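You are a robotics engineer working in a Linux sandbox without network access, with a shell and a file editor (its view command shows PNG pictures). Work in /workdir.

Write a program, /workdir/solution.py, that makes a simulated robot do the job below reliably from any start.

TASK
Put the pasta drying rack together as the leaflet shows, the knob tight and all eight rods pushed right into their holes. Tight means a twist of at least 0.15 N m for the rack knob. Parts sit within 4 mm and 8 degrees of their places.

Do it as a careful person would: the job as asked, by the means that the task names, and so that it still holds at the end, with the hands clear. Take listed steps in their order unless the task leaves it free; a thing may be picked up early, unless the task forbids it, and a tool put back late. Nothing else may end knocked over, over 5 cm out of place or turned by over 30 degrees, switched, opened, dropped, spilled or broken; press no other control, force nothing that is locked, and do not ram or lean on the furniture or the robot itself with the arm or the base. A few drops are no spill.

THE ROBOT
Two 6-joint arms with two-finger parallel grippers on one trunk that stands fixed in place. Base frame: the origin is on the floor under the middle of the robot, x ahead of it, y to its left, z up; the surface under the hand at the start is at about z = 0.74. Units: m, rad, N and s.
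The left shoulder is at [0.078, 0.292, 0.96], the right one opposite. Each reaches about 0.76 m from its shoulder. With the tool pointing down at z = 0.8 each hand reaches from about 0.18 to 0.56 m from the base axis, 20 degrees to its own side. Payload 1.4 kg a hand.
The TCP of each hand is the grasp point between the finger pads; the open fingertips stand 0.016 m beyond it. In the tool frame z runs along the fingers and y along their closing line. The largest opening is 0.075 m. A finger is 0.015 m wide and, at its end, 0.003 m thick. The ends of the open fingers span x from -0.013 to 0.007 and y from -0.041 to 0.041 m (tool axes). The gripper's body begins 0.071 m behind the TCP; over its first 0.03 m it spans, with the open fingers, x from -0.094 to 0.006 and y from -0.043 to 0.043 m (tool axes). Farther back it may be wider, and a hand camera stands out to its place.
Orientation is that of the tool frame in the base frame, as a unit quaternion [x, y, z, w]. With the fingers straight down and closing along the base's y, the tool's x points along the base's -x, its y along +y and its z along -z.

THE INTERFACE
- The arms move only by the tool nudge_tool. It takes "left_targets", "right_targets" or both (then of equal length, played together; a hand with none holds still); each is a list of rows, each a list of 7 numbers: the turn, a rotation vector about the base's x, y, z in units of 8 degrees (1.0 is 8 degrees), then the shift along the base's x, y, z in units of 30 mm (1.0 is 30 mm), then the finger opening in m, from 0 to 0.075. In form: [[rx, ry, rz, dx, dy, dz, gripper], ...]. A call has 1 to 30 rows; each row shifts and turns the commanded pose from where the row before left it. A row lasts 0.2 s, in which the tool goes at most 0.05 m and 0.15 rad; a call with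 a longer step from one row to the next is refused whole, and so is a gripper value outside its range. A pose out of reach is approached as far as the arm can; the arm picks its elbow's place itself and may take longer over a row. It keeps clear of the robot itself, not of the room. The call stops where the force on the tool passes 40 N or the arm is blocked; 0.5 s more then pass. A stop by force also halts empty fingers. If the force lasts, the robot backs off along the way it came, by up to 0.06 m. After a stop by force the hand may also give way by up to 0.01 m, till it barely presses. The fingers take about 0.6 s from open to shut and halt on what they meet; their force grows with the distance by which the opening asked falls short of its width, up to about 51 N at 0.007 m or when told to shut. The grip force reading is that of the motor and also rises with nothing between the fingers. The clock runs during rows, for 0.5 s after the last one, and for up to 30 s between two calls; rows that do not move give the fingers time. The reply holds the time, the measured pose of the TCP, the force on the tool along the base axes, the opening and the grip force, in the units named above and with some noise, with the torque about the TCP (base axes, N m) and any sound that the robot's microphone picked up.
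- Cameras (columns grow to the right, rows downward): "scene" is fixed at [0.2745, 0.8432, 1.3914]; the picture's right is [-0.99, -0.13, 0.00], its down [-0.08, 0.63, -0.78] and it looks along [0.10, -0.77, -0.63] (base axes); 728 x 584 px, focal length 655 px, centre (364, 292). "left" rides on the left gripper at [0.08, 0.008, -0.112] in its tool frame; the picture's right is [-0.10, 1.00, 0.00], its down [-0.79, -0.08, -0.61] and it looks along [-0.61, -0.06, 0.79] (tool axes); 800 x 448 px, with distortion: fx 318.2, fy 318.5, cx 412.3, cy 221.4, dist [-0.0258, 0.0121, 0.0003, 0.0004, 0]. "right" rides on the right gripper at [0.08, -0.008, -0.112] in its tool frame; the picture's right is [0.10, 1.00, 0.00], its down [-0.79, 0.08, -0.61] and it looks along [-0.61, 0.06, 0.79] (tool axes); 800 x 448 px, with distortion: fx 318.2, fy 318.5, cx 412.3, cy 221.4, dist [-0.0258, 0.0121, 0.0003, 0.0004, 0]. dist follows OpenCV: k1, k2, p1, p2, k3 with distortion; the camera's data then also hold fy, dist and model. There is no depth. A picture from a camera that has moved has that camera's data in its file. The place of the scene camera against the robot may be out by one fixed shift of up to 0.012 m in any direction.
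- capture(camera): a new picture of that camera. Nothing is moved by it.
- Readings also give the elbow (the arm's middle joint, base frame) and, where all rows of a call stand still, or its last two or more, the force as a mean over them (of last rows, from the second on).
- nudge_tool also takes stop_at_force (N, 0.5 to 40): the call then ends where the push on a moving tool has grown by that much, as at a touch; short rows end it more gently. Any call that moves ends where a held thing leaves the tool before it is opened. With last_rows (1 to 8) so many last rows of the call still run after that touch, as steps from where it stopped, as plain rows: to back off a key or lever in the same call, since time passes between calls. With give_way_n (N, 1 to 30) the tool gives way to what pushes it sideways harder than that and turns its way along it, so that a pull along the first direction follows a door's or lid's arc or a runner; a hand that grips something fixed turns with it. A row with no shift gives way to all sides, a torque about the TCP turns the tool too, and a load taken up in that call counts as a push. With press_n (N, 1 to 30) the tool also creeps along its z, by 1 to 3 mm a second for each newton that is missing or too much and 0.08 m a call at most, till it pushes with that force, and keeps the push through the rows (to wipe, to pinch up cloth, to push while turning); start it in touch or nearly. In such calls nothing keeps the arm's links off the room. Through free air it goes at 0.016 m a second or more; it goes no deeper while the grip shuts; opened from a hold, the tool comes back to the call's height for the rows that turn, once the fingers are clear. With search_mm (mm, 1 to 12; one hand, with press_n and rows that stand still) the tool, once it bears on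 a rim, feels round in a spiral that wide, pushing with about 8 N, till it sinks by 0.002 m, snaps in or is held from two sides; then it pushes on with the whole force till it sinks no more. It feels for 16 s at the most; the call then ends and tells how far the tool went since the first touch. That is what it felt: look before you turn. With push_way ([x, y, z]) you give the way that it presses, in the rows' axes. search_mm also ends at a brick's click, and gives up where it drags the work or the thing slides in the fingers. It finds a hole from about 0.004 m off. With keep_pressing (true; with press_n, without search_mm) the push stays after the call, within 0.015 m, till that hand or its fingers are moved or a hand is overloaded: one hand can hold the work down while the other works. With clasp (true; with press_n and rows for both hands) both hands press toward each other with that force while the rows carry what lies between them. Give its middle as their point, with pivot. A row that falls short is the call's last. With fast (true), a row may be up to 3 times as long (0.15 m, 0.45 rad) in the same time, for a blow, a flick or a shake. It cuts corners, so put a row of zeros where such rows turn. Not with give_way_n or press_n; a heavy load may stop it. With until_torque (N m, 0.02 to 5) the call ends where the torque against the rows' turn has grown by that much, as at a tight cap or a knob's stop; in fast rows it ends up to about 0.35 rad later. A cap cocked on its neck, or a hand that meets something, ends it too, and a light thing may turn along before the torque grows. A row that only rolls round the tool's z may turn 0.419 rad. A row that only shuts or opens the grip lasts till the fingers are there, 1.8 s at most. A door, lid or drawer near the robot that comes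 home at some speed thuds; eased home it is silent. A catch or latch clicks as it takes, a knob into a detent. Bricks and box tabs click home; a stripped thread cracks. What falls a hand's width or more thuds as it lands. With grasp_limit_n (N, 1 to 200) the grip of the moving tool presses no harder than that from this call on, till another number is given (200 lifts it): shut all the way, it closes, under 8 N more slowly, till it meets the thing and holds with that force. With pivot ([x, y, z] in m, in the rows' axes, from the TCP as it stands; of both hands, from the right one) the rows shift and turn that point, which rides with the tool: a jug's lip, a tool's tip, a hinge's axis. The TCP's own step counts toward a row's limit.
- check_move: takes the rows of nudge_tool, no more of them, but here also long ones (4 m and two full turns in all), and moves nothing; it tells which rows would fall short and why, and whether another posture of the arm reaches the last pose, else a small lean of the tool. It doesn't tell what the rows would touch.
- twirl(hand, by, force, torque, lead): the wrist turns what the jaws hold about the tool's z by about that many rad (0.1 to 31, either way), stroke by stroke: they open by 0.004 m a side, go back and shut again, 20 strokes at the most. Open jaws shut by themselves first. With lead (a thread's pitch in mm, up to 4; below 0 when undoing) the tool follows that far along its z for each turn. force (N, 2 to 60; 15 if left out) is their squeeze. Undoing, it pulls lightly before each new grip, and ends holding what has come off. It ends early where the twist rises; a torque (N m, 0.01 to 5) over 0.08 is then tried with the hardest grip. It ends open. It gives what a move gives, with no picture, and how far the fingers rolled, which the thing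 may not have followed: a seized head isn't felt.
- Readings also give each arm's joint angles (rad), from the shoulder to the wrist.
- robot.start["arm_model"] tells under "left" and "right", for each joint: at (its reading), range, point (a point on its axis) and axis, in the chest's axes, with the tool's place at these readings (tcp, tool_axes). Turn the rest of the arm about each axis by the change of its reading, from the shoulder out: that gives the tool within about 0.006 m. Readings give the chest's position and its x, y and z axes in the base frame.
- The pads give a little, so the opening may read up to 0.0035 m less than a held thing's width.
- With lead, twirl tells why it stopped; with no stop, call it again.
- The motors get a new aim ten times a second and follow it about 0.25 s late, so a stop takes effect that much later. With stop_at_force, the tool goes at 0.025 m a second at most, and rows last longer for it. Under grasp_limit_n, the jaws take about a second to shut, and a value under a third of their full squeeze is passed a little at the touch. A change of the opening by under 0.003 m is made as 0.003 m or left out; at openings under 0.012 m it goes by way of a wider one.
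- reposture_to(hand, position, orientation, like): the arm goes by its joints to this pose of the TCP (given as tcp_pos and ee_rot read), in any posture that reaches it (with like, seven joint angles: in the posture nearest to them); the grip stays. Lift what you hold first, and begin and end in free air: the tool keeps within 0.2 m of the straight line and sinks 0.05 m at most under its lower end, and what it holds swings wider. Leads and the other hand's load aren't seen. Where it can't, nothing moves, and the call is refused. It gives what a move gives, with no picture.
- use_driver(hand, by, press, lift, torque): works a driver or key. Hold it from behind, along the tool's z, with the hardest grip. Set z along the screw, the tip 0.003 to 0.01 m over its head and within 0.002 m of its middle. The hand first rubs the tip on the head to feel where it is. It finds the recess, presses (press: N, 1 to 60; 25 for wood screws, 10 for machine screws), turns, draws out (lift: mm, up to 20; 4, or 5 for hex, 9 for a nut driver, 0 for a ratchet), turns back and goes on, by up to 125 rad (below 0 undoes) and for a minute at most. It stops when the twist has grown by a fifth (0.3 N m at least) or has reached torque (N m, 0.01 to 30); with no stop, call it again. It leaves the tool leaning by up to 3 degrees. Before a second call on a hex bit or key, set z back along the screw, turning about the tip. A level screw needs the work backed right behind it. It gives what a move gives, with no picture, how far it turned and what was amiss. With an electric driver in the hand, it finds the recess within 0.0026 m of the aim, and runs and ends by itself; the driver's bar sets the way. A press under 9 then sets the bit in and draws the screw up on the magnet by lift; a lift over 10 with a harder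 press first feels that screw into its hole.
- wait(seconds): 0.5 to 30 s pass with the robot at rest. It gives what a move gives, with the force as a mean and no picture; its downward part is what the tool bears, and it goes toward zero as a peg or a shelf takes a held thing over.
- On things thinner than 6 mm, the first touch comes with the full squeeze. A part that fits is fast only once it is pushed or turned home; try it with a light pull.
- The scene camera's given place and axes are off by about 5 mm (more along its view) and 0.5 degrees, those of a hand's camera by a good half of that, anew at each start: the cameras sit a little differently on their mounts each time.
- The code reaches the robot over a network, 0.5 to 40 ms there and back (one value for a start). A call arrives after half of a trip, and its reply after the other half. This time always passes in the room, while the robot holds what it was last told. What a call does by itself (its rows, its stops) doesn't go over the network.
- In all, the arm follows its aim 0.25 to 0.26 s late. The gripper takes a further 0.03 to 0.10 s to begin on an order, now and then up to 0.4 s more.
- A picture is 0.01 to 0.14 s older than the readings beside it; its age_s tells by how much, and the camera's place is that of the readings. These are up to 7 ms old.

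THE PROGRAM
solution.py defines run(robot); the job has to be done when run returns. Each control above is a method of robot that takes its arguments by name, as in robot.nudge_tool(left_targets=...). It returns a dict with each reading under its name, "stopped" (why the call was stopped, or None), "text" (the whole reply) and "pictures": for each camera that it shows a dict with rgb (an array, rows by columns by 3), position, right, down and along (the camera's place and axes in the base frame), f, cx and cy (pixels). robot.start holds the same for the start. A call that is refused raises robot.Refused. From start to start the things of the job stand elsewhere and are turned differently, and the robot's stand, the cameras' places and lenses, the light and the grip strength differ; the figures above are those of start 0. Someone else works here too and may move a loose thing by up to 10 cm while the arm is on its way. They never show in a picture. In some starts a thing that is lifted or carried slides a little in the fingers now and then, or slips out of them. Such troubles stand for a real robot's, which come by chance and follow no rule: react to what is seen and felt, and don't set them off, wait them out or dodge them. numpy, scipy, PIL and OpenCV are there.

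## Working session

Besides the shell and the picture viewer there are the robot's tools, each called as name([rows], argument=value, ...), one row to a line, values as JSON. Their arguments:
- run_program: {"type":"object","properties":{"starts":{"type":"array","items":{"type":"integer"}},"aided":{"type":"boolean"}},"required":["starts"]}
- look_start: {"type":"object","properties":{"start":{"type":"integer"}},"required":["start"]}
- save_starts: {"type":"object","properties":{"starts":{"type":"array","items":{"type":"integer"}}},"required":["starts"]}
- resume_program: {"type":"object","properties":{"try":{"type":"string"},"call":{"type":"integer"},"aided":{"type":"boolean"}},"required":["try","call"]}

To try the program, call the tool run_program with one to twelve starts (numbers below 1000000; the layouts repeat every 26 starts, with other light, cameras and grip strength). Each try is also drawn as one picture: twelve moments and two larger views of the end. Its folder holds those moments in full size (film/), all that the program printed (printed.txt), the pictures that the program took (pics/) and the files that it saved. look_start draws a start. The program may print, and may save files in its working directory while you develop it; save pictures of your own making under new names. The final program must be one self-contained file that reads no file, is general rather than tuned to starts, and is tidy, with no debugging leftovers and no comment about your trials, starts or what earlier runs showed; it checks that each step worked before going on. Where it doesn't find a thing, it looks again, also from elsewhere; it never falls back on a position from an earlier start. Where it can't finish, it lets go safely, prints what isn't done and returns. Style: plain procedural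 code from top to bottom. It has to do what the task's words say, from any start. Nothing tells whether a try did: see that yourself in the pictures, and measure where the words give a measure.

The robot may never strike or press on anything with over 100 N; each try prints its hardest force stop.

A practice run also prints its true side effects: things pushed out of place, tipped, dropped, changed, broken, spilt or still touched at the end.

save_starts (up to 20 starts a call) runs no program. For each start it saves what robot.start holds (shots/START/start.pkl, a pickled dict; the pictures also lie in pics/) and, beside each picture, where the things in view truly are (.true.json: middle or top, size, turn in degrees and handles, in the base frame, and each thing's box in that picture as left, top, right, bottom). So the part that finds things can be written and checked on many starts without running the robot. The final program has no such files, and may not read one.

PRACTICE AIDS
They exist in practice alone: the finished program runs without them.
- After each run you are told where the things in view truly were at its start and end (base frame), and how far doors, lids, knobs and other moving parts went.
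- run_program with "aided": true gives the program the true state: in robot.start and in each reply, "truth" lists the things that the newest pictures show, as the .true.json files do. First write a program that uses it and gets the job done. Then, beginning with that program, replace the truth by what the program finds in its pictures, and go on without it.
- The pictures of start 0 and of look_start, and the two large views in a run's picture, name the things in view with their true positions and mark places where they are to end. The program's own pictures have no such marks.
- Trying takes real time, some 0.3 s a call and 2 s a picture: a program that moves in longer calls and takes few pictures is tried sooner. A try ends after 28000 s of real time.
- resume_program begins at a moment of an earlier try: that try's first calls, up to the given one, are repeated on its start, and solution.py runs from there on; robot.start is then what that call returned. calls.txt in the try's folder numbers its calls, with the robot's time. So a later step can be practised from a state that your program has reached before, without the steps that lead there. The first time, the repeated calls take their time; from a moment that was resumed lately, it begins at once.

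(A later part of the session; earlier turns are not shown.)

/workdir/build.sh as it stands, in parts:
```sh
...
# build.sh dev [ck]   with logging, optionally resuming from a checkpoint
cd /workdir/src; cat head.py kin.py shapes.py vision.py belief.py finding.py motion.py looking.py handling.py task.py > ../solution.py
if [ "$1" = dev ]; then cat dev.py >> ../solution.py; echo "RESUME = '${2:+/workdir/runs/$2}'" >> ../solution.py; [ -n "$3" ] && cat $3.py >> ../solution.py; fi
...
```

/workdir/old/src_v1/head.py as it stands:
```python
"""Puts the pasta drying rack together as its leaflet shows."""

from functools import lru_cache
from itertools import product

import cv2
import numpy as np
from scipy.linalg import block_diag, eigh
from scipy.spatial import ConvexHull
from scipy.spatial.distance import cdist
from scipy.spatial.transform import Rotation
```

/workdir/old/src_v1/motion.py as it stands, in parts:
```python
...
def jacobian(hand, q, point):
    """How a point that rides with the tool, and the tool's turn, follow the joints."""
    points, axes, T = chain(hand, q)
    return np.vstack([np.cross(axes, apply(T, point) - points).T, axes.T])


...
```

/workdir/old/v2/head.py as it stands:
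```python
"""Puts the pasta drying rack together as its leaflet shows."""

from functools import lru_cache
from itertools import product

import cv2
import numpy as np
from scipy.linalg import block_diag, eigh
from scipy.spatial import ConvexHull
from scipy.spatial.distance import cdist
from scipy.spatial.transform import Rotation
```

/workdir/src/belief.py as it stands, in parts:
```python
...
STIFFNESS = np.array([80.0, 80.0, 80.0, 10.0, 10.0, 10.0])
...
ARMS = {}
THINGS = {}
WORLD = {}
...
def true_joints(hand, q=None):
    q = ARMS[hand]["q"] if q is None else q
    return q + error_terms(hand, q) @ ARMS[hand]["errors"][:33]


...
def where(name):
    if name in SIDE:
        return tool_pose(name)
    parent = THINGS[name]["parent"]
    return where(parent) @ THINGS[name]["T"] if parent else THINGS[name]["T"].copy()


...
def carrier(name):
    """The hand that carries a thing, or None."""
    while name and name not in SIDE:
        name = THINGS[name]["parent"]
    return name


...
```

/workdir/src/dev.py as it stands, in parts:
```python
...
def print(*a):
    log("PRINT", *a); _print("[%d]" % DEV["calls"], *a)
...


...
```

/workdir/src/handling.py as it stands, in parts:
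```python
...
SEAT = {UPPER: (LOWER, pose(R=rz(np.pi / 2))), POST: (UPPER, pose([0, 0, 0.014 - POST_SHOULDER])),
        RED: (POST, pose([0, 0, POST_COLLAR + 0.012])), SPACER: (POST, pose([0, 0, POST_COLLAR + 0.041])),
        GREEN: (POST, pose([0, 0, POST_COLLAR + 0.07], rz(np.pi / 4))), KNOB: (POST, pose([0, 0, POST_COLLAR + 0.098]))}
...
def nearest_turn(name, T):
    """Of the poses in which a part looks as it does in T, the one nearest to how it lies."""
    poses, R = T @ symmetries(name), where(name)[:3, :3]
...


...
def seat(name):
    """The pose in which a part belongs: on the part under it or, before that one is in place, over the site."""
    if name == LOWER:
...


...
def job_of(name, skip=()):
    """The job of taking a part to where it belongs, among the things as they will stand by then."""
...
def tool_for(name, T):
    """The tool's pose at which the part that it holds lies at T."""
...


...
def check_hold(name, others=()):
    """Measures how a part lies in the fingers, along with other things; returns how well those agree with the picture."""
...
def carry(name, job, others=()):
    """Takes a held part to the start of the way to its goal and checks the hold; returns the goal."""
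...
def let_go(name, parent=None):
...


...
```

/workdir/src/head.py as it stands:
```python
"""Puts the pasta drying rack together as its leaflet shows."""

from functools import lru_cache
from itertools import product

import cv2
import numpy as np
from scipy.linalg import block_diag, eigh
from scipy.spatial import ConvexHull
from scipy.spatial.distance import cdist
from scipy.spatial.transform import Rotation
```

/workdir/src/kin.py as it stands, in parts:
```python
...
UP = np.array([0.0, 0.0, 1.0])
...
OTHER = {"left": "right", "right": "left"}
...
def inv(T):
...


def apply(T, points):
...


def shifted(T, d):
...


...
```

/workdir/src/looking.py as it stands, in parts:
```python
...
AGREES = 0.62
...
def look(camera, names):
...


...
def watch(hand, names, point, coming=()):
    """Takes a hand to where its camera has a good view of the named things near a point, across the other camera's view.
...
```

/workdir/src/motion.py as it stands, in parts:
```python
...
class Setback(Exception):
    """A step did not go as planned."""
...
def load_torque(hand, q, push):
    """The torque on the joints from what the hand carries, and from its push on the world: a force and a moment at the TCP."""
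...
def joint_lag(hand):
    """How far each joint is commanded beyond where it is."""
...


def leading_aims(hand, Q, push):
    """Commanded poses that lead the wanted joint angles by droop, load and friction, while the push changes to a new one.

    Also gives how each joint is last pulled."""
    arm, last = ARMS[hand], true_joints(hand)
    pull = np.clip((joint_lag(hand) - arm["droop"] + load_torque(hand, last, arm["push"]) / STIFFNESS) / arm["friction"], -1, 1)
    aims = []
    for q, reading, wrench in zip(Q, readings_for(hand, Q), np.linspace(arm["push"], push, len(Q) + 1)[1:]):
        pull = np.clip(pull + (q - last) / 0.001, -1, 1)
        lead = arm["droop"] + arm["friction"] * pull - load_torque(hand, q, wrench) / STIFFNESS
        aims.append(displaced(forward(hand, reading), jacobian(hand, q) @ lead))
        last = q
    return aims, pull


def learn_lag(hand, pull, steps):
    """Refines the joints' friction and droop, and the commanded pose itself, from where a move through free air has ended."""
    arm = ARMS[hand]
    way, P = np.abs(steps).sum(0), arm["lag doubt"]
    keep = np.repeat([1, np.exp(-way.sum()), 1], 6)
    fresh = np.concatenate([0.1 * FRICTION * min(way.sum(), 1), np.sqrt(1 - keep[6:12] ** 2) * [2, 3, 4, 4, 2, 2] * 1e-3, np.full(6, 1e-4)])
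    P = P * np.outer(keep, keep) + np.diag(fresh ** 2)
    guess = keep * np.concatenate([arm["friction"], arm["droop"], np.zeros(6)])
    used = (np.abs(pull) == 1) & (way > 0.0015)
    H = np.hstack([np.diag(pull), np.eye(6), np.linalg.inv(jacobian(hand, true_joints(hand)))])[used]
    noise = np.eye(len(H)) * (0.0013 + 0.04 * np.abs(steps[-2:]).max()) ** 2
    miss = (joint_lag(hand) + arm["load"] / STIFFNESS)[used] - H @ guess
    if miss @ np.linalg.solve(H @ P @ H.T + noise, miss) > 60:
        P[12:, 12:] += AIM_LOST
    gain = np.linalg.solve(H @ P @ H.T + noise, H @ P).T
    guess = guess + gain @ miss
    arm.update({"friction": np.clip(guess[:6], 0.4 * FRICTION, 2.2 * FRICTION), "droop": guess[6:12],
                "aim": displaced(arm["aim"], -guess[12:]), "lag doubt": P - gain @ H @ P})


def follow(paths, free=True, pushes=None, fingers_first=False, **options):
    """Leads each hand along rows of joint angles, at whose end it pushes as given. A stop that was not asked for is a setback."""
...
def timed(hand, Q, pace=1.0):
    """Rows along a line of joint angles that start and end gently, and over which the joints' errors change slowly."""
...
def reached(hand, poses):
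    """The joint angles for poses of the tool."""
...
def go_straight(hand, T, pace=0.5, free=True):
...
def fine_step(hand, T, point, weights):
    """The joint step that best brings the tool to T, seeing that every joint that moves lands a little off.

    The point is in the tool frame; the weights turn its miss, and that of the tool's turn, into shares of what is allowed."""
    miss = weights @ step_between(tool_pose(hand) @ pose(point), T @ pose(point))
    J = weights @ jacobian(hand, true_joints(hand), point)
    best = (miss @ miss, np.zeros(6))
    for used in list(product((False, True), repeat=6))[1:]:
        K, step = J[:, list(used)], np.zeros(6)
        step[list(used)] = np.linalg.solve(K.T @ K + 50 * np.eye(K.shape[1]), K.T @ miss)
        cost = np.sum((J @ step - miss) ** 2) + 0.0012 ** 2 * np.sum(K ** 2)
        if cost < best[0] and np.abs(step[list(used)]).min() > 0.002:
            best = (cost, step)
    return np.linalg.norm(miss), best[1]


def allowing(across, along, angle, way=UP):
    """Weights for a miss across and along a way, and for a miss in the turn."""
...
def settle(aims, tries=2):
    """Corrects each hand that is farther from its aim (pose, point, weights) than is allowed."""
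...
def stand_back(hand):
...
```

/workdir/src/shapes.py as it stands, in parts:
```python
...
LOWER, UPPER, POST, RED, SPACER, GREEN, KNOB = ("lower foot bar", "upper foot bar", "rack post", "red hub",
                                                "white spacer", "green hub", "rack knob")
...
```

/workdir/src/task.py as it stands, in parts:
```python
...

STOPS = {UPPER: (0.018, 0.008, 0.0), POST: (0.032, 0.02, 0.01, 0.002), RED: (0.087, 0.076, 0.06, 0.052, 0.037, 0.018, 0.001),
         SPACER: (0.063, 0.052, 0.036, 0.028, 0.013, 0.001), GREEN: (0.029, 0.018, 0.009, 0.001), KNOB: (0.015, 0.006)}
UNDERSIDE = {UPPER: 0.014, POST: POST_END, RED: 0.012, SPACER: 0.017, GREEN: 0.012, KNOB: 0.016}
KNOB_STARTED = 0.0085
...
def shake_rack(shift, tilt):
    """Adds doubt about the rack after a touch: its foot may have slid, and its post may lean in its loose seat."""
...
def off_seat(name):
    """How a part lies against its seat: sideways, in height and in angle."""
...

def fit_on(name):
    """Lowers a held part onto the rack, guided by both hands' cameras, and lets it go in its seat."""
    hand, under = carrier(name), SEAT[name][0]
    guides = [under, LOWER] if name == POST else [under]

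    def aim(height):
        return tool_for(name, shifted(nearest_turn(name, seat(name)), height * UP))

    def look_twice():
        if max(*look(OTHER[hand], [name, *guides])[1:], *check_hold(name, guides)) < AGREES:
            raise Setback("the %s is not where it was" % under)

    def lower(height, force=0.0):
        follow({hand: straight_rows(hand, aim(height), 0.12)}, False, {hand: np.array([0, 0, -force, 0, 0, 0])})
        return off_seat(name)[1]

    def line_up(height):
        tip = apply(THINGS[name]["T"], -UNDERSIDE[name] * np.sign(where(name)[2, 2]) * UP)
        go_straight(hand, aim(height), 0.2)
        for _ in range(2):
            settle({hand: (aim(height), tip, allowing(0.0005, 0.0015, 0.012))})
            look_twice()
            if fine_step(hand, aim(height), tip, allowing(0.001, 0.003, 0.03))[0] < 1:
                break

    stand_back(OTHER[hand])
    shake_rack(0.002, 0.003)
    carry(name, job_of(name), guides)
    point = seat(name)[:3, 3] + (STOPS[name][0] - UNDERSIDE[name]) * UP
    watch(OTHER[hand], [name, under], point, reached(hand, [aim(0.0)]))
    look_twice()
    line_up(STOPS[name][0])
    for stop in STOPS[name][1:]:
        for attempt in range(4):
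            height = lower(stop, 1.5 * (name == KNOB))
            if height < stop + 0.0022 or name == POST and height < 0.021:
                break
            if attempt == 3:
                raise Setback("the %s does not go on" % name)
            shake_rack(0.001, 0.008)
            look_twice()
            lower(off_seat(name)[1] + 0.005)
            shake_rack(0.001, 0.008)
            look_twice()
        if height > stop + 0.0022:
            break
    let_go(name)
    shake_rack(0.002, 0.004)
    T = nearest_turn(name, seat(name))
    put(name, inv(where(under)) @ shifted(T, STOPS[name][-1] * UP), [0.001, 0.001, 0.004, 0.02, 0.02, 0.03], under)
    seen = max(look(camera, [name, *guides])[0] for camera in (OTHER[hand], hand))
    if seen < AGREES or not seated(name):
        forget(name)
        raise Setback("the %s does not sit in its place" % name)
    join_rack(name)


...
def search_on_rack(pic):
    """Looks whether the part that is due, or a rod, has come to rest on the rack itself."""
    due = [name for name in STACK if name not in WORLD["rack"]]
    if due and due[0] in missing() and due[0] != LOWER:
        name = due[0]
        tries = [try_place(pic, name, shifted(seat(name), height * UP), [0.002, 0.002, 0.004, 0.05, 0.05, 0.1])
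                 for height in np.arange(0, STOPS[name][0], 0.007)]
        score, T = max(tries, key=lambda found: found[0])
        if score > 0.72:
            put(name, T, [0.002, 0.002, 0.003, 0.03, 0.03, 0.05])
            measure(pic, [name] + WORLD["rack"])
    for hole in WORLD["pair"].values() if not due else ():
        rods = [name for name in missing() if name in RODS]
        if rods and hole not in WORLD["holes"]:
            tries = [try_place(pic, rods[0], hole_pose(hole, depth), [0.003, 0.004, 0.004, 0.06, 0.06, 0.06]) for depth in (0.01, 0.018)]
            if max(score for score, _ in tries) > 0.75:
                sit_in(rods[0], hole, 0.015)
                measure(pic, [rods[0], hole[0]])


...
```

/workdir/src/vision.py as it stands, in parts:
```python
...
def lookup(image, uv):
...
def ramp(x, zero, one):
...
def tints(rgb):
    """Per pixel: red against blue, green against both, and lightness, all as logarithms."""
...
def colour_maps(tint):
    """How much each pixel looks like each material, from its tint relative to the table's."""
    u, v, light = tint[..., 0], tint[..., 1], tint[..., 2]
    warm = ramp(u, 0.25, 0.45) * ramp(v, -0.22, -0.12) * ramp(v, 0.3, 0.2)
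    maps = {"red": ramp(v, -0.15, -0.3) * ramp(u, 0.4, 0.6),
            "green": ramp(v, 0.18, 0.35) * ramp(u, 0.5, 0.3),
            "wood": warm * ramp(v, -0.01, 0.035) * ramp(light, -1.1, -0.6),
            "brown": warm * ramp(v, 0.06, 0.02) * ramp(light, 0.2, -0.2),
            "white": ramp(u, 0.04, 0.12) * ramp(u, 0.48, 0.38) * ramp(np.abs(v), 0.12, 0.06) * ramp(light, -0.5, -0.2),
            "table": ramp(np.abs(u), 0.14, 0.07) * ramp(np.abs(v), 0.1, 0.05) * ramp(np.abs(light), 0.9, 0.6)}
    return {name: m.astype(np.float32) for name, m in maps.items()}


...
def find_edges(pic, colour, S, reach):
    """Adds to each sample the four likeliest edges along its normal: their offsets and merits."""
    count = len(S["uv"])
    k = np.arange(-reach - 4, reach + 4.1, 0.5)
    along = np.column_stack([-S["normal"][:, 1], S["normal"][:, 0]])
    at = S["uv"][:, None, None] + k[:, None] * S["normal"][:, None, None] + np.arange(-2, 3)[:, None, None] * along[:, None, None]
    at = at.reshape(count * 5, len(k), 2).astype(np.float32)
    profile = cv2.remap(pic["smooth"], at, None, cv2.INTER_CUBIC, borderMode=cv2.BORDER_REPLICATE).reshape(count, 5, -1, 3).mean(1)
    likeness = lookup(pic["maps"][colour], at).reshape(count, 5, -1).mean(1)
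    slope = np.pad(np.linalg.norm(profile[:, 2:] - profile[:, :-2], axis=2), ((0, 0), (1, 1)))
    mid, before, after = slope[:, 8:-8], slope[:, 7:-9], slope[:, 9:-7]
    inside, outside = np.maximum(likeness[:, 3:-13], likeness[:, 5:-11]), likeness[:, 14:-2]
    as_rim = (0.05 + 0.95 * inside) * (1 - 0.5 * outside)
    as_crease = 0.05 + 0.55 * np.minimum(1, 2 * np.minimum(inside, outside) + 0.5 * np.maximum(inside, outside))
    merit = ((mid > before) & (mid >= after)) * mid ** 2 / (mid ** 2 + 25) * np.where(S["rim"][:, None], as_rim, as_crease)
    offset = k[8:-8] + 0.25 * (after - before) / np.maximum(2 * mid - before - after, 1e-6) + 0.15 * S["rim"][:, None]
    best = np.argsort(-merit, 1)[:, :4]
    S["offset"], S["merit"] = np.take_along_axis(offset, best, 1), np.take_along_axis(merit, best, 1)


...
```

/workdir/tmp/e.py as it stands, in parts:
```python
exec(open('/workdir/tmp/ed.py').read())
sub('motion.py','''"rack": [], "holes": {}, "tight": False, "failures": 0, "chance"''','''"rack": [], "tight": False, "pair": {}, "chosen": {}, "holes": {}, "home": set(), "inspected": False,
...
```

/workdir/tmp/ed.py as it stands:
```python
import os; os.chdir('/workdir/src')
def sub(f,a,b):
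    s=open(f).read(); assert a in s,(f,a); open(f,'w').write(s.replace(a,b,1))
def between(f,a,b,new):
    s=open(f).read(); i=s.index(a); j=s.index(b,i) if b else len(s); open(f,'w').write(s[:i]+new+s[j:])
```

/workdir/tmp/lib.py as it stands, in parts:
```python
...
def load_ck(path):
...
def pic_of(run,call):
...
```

View /workdir/tmp/m.png

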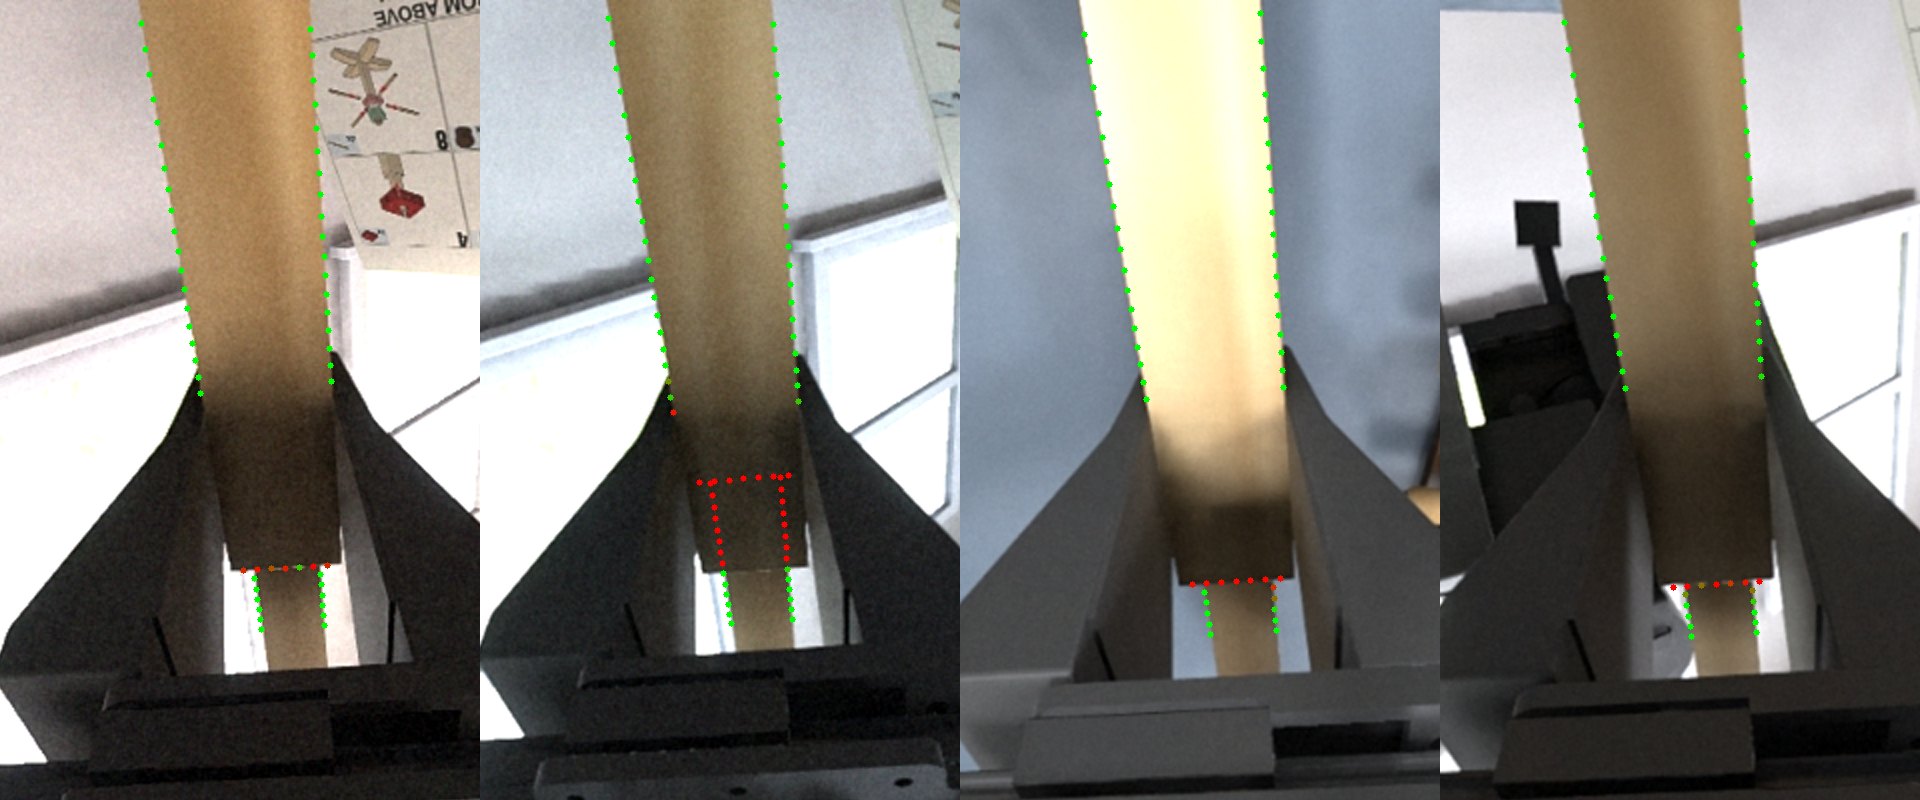

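```bash
cd /workdir; cat > tmp/t1.py <<'EOF'
exec(open('/workdir/tmp/lib.py').read())
for run,c in (('035_start0',83),('035_start1',121),('035_start3',107),('035_start3',113)):
    load_ck('/workdir/runs/%s/ck/%03d_m.pkl'%(run,c)); pic=pic_of(run,c)
    t=tints(pic['rgb'])-np.median(WORLD['table tint']['left'],0)
    print(run,c,[(pic['rgb'][y,420].tolist(),t[y-1:y+2,415:425].mean((0,1)).round(2).tolist()) for y in (100,230,280,300)])
EOF
python3 tmp/t1.py; grep -v "see scene" runs/035_start1/log.txt | sed -n '/^\[9[0-9] /,/JOIN_RACK PO/p' | sed -E 's/ F\[[^]]*\] M[-0-9.]*//; s/\|[0-9]+\]/]/' | cut -c1-150
```

```text
035_start0 83 [([122, 97, 66], [0.7400000095367432, 0.09000000357627869, -0.07999999821186066]), ([33, 26, 19], [0.6499999761581421, 0.03999999910593033, -1.2999999523162842]), ([38, 33, 23], [0.5600000023841858, 0.05000000074505806, -1.149999976158142]), ([66, 53, 40], [0.6000000238418579, 0.05000000074505806, -0.6499999761581421])]
035_start1 121 [([114, 103, 77], [0.6600000262260437, 0.05999999865889549, -0.11999999731779099]), ([36, 33, 27], [0.6299999952316284, 0.05999999865889549, -1.2400000095367432]), ([43, 37, 29], [0.6200000047683716, 0.05999999865889549, -1.0299999713897705]), ([67, 58, 44], [0.6700000166893005, 0.05000000074505806, -0.6299999952316284])]
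035_start3 107 [([218, 190, 152], [0.5699999928474426, 0.05000000074505806, 0.44999998807907104]), ([107, 91, 68], [0.6600000262260437, 0.05999999865889549, -0.27000001072883606]), ([28, 23, 15], [0.7099999785423279, 0.07000000029802322, -1.5]), ([55, 47, 33], [0.6700000166893005, 0.05999999865889549, -0.8899999856948853])]
035_start3 113 [([101, 86, 65], [0.6499999761581421, 0.05999999865889549, -0.33000001311302185]), ([31, 25, 18], [0.699999988079071, 0.07000000029802322, -1.4500000476837158]), ([33, 29, 22], [0.5899999737739563, 0.03999999910593033, -1.350000023841858]), ([44, 36, 25], [0.6700000166893005, 0.05000000074505806, -1.100000023841858])]
[90 122s] TAKE_HOLD left PO [-7.3  0.   5. ] [  0. 100.   0.]
[92 125s]   see left PO 0.97/1.2 r1 0.75/0.9 r2 0.91/0.8 r3 0.86/0.9 | 
[95 129s]   grip left 25.5
[96 131s] STOPPED nudge_tool stopped in row 4 (left hand): the held thing left the tool; the commanded pose is now the measured one
[96 131s] TEXT nudge_tool stopped in row 4 (left hand): the held thing left the tool; the commanded pose is now the measured one
[96 131s] PRINT Setback: a move was stopped: stopped in row 4 (left hand): the held thing left the tool; the commanded pose is now the measured one
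[96 131s] AT follow < follow < go_straight < pick < fetch < next_step < next_step < work
[96 131s] GET_CLEAR
[96 131s] FORGET PO
[97 131s]   see left LO 0.92/1.2 UP 0.99/1.1 SP 0.97/1.8 KN 0.96/2.3 r1 0.78/0.9 r2 0.94/0.9 r3 0.84/0.9 | 
[98 131s]   see right LO 0.87/1.8 UP 0.95/1.8 RE 0.89/1.4 SP 0.96/2.0 GR 0.96/2.0 KN 0.97/2.3 r5 0.79/1.6 r6 0.79/1.5 r7 0.81/1.4 | 
[98 131s] STEP
[99 131s]   enter PO [393.9 274.9 753. ] [-0.1 90.   0.1]
[99 131s]   seated ('PO', np.False_, [276.0, -122.6, 97.8])
[99 131s] PICK PO 
[99 131s] TAKE_HOLD left PO [-7.3  0.   5. ] [  0. 100.   0.]
[101 137s]   see left PO 0.94/1.0 r1 0.67/0.8 r2 0.77/0.8 r3 0.87/0.8 | 
[104 141s]   grip left 25.5
[106 142s]   see left PO 0.37/0.4 r1 0.91/0.7 r2 0.89/0.7 r3 0.84/0.7 | 
[106 142s]   search_in_hand (True, '[26.3  0.2 10.2] [  0.3 -99.9  -0.5]')
[106 142s]   see left PO 0.73/0.3 r1 0.91/0.0 r2 0.89/0.0 r3 0.84/0.1 | 
[106 142s] STEP
[107 142s] FIT_ON PO
[108 146s] STOPPED nudge_tool stopped in row 5 (left hand): the held thing left the tool; the commanded pose is now the measured one
[108 146s] TEXT nudge_tool stopped in row 5 (left hand): the held thing left the tool; the commanded pose is now the measured one
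[108 146s] PRINT Setback: a move was stopped: stopped in row 5 (left hand): the held thing left the tool; the commanded pose is now the measured one
[108 146s] AT follow < follow < travel < carry < fit_on < next_step < next_step < work
[108 146s] GET_CLEAR
[108 146s] FORGET PO
[109 146s]   see left LO 0.96/0.6 UP 0.97/0.6 RE 0.92/0.6 SP 0.94/0.4 GR 0.96/0.5 KN 0.97/0.4 r1 0.90/0.3 r2 0.94/0.3 r5 0.88/0.7 r6 0.87/0.7 | 
[110 146s]   see right LO 0.86/0.6 UP 0.94/0.6 RE 0.89/0.4 SP 0.91/0.4 GR 0.97/0.5 KN 0.97/0.5 r5 0.79/0.5 r6 0.80/0.5 r7 0.82/0.4 | 
[110 146s] STEP
[111 146s]   enter PO [405.8 177.8 753. ] [ 14.5  89.2 -14.5]
[111 146s]   seated ('PO', np.False_, [178.6, -122.6, 92.5])
[111 146s] PICK PO 
[111 146s] TAKE_HOLD left PO [-7.3  0.   5. ] [  0. 100.   0.]
[113 155s]   see left PO 0.92/0.8 LO 0.91/0.4 UP 0.99/0.4 GR 0.97/0.5 | 
[116 159s]   grip left 25.5
[118 160s]   see left PO 0.39/0.1 LO 0.94/0.2 UP 0.97/0.3 SP 0.86/0.3 | 
[118 160s]   search_in_hand (True, '[28.1  0.2 10.6] [  0.7 -99.9  -0.6]')
[118 160s]   see left PO 0.76/1.6 LO 0.94/0.1 UP 0.97/0.1 SP 0.86/0.0 | 
[118 160s] STEP
[119 160s] FIT_ON PO
[120 167s]   move left miss [-1.  -0.5 -3. ] w25.5 | PO [-1.4 -0.1 42.9] [ 0.7  0.6 -0.4]
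[121 167s]   see left PO 0.30/0.0 | PO [-1.4 -0.1 42.9] [ 0.7  0.6 -0.4]
[121 167s]   search_in_hand (False, '[29.4  0.2 11.1] [   0.6 -100.    -0.5]')
[122 171s]   move right miss [ 0.7 -1.9 -6.3] w74.7 | PO [-1.7 -0.1 42.6] [ 0.7  0.7 -0.4]
[123 171s]   see right PO 0.44/0.2 UP 0.93/0.3 LO 0.96/0.3 GR 0.94/0.2 SP 0.92/0.2 KN 0.79/0.2 | PO [-1.6 -0.1 42.6] [ 0.6  0.7 -0.2]
[124 171s]   see left PO 0.30/0.0 | PO [-1.6 -0.1 42.6] [ 0.6  0.7 -0.2]
[124 171s]   search_in_hand (False, '[29.4  0.2 11.1] [   0.6 -100.    -0.5]')
[125 174s]   move left miss [ 0.4  0.5 -3.6] w25.5 | PO [ 0.2  0.7 28.3] [0.3 0.4 0.1]
[126 174s]   move left miss [-0.5 -0.5  1.4] w25.5 | PO [-0.2 -0.9 33.4] [-0.5 -0.4 -0.4]
[127 175s]   move left miss [1.1 0.2 1.8] w25.5 | PO [ 1.2  0.5 33.3] [-0.4 -0.5  0.3]
[128 175s]   see right PO 0.63/1.1 UP 0.89/0.1 LO 0.97/0.1 GR 0.95/0.2 SP 0.95/0.2 KN 0.86/0.2 | PO [ 2.  -0.1 33.9] [-0.6 -0.7 -0.1]
[129 175s]   see left PO 0.29/0.0 | PO [ 2.  -0.1 33.9] [-0.6 -0.7 -0.1]
[129 175s]   search_in_hand (False, '[29.   0.1 11.9] [   0.9 -100.3   -0.8]')
[130 177s]   move left miss [ 0.5 -0.6  2.2] w25.5 | PO [ 1.2  0.2 34.3] [-0.6 -0.5  0. ]
[131 178s]   move left miss [0.6 0.2 3.6] w25.5 | PO [ 0.7  0.6 35.5] [-0.5 -0.5  0. ]
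[132 178s]   see right PO 0.55/0.0 UP 0.90/0.0 LO 0.96/0.0 GR 0.95/0.0 SP 0.94/0.0 KN 0.86/0.0 | PO [ 0.8  0.6 35.4] [-0.6 -0.5  0. ]
[133 178s]   see left PO 0.30/0.0 | PO [ 0.8  0.6 35.4] [-0.6 -0.5  0. ]
[133 178s]   search_in_hand (False, '[29.   0.1 11.9] [   0.9 -100.3   -0.8]')
[134 180s]   move left miss [-0.8  1.  -0.7] w25.5 | PO [-0.8  1.  19.3] [-0.1  0.1  0.1]
[135 182s]   move left miss [-1.7 -0.9 -1.7] w25.5 | PO [-1.8 -0.9  8.3] [-0.   0.1  0. ]
[136 183s]   move left miss [-1.5  0.5 -0.6] w25.5 | PO [-1.5  0.6  1.4] [-0.   0.   0.2]
[137 184s]   grip left 46.2
[139 186s]   see right PO 0.93/1.4 UP 0.94/0.1 LO 0.97/0.1 GR 0.94/0.0 SP 0.93/0.0 KN 0.82/0.0 | 
[140 186s]   see left PO 0.96/1.0 | 
[140 186s]   seated ('PO', np.True_, [0.5, 0.5, 0.7])
[140 186s] JOIN_RACK PO
```

```bash
cd /workdir/src; cat > /tmp/e1.py <<'EOF'
exec(open('/workdir/tmp/ed.py').read())
sub('vision.py','''    maps = {"red"''','''    wood = warm * ramp(v, -0.01, 0.035)
    maps = {"red"''')
sub('vision.py','''"wood": warm * ramp(v, -0.01, 0.035) * ramp(light, -1.1, -0.6),''','''"wood": wood * ramp(light, -1.1, -0.6),
            "wood, shade too": wood * ramp(light, -2.3, -1.7),''')
sub('vision.py','''    likeness = lookup(pic["maps"][colour], at)''','''    likeness = lookup(pic["maps"]["wood, shade too" if colour == "wood" else colour], at)''')
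sub('motion.py','''def leading_aims(hand, Q, push):''','''def pull_on(hand):
    """How far each joint is pulled towards slipping, from -1 to 1."""
    arm = ARMS[hand]
    return np.clip((joint_lag(hand) - arm["droop"] + load_torque(hand, true_joints(hand), arm["push"]) / STIFFNESS) / arm["friction"], -1, 1)


def leading_aims(hand, Q, push):''')
between('motion.py','''    arm, last = ARMS[hand], true_joints(hand)
    pull =''','''    for q, reading, wrench''','''    arm, last, pull, aims = ARMS[hand], true_joints(hand), pull_on(hand), []
''')
sub('motion.py','''    H = np.hstack([np.diag(pull), np.eye(6), np.linalg.inv(jacobian(hand, true_joints(hand)))])[used]
    noise = np.eye(len(H)) * (0.0013 + 0.04 * np.abs(steps[-2:]).max()) ** 2
''','''    J = jacobian(hand, true_joints(hand))
    H, weakest = np.hstack([np.diag(pull), np.eye(6), np.linalg.inv(J)])[used], np.linalg.svd(J)[2][-1, used]
    noise = np.eye(len(H)) * (0.0013 + 0.04 * np.abs(steps[-2:]).max()) ** 2 + 0.007 ** 2 * np.outer(weakest, weakest)
''')
sub('motion.py','''seeing that every joint that moves lands a little off.''','''seeing that every joint that moves lands a little off, more so if it turns back.''')
sub('motion.py','''    best = (miss @ miss, np.zeros(6))
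''','''    best, pull = (miss @ miss, np.zeros(6)), pull_on(hand)
''')
sub('motion.py','''        cost = np.sum((J @ step - miss) ** 2) + 0.0012 ** 2 * np.sum(K ** 2)
''','''        landing = np.multiply(used, 0.0008 + 0.08 * ARMS[hand]["friction"] * np.abs(np.sign(step) - pull))
        cost = np.sum((J @ step - miss) ** 2) + np.sum((J * landing) ** 2)
''')
between('task.py','STOPS = {','UNDERSIDE =','''RIMS = {UPPER: [0.0105], POST: [0.0245], RED: [0.079, 0.055], SPACER: [0.0552, 0.031], GREEN: [0.0215], KNOB: [0.0092]}
OVER_RIM = 0.0065
''')
between('task.py','def fit_on(name):','    let_go(name)\n    shake_rack(0.002, 0.004)','''def fit_on(name):
    """Lowers a held part onto the rack, guided by both hands' cameras, and lets it go in its seat.

    Its rims are the heights over the seat below which it is past an edge that it can catch on."""
    hand, under, guides = carrier(name), SEAT[name][0], WORLD["rack"][2:] or list(WORLD["rack"])

    def aim(height):
        return tool_for(name, shifted(nearest_turn(name, seat(name)), height * UP))

    def fine_aim(height):
        tip = apply(THINGS[name]["T"], -UNDERSIDE[name] * np.sign(where(name)[2, 2]) * UP)
        return aim(height), tip, allowing(0.0005, 0.0022, 0.014)

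    def look_twice():
        if max(*look(OTHER[hand], [name, *guides])[1:], *check_hold(name, guides)) < AGREES:
            raise Setback("the %s is not where it was" % under)

    def line_up(height):
        go_straight(hand, aim(height), 0.2)
        for _ in range(3):
            look_twice()
            if fine_step(hand, *fine_aim(height))[0] < 1.4:
                break
            settle({hand: fine_aim(height)}, 3)

    def gets_past(rim):
        step = fine_step(hand, *fine_aim(rim - 0.005))[1]
        follow({hand: timed(hand, true_joints(hand) + [0 * step, step], 0.12)}, False)
        return off_seat(name)[1] < rim

    stand_back(OTHER[hand])
    shake_rack(0.002, 0.003)
    carry(name, job_of(name), guides)
    point = seat(name)[:3, 3] + (RIMS[name][0] + OVER_RIM - UNDERSIDE[name]) * UP
    watch(OTHER[hand], [name, GREEN if name == KNOB else under], point, reached(hand, [aim(0.0)]))
    look_twice()
    for rim in RIMS[name]:
        if rim == RIMS[name][0]:
            line_up(rim + OVER_RIM)
        else:
            go_straight(hand, aim(rim + OVER_RIM), 0.12, False)
        for attempt in count(1):
            if gets_past(rim):
                break
            if attempt == 6:
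                raise Setback("the %s does not go on" % name)
            shake_rack(0.002, 0.004)
            line_up(rim + OVER_RIM)
    for height in np.linspace(off_seat(name)[1], 0.001, 1 + int(np.ceil(off_seat(name)[1] / 0.014)))[1:] if name != KNOB else ():
        go_straight(hand, aim(height), 0.12, False)
        if off_seat(name)[1] > height + 0.004:
            break
''')
sub('task.py','shifted(T, STOPS[name][-1] * UP)','shifted(T, 0.007 * (name == KNOB) * UP)')
sub('task.py','np.arange(0, STOPS[name][0], 0.007)','np.arange(0, RIMS[name][0] + OVER_RIM, 0.007)')
sub('head.py','import product','import count, product')
EOF
python3 /tmp/e1.py; cd ..; grep -n "count" src/*.py | grep -v "^src/dev" | awk -F: '{print $1}' | uniq -c;  python3 tmp/vw.py PO 035_start0:83:280,0,520,400 035_start1:106:280,0,520,400 035_start3:107:280,0,520,400 035_start3:113:280,0,520,400
```

```text
      6 src/belief.py
      2 src/finding.py
      4 src/handling.py
      1 src/head.py
      7 src/motion.py
     16 src/shapes.py
      3 src/task.py
      4 src/vision.py
035_start0:83:280,0,520,400 {'rack post': 0.941238701529253}
035_start1:106:280,0,520,400 {'rack post': 0.8940262189348398}
035_start3:107:280,0,520,400 {'rack post': 0.93432368869064}
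035_start3:113:280,0,520,400 {'rack post': 0.8665644993576046}
```

```bash
cd /workdir; ls; wc -l src/*.py; cat build.sh; cat src/head.py
```

```text
__pycache__
build.sh
mont.py
old
pics
runs
shots
solution.py
src
start0
tmp
   434 src/belief.py
   152 src/dev.py
   179 src/finding.py
   425 src/handling.py
    12 src/head.py
   162 src/kin.py
   126 src/looking.py
   329 src/motion.py
   159 src/shapes.py
   530 src/task.py
   141 src/vision.py
    14 src/x1.py
  2663 total
#!/bin/bash
# build.sh            final program
# build.sh dev [ck]   with logging, optionally resuming from a checkpoint
cd /workdir/src; cat head.py kin.py shapes.py vision.py belief.py finding.py motion.py looking.py handling.py task.py > ../solution.py
if [ "$1" = dev ]; then cat dev.py >> ../solution.py; echo "RESUME = '${2:+/workdir/runs/$2}'" >> ../solution.py; [ -n "$3" ] && cat $3.py >> ../solution.py; fi
python3 -m py_compile ../solution.py && wc -l ../solution.py
"""Puts the pasta drying rack together as its leaflet shows."""

from functools import lru_cache
from itertools import count, product

import cv2
import numpy as np
from scipy.linalg import block_diag, eigh
from scipy.spatial import ConvexHull
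from scipy.spatial.distance import cdist
from scipy.spatial.transform import Rotation
```

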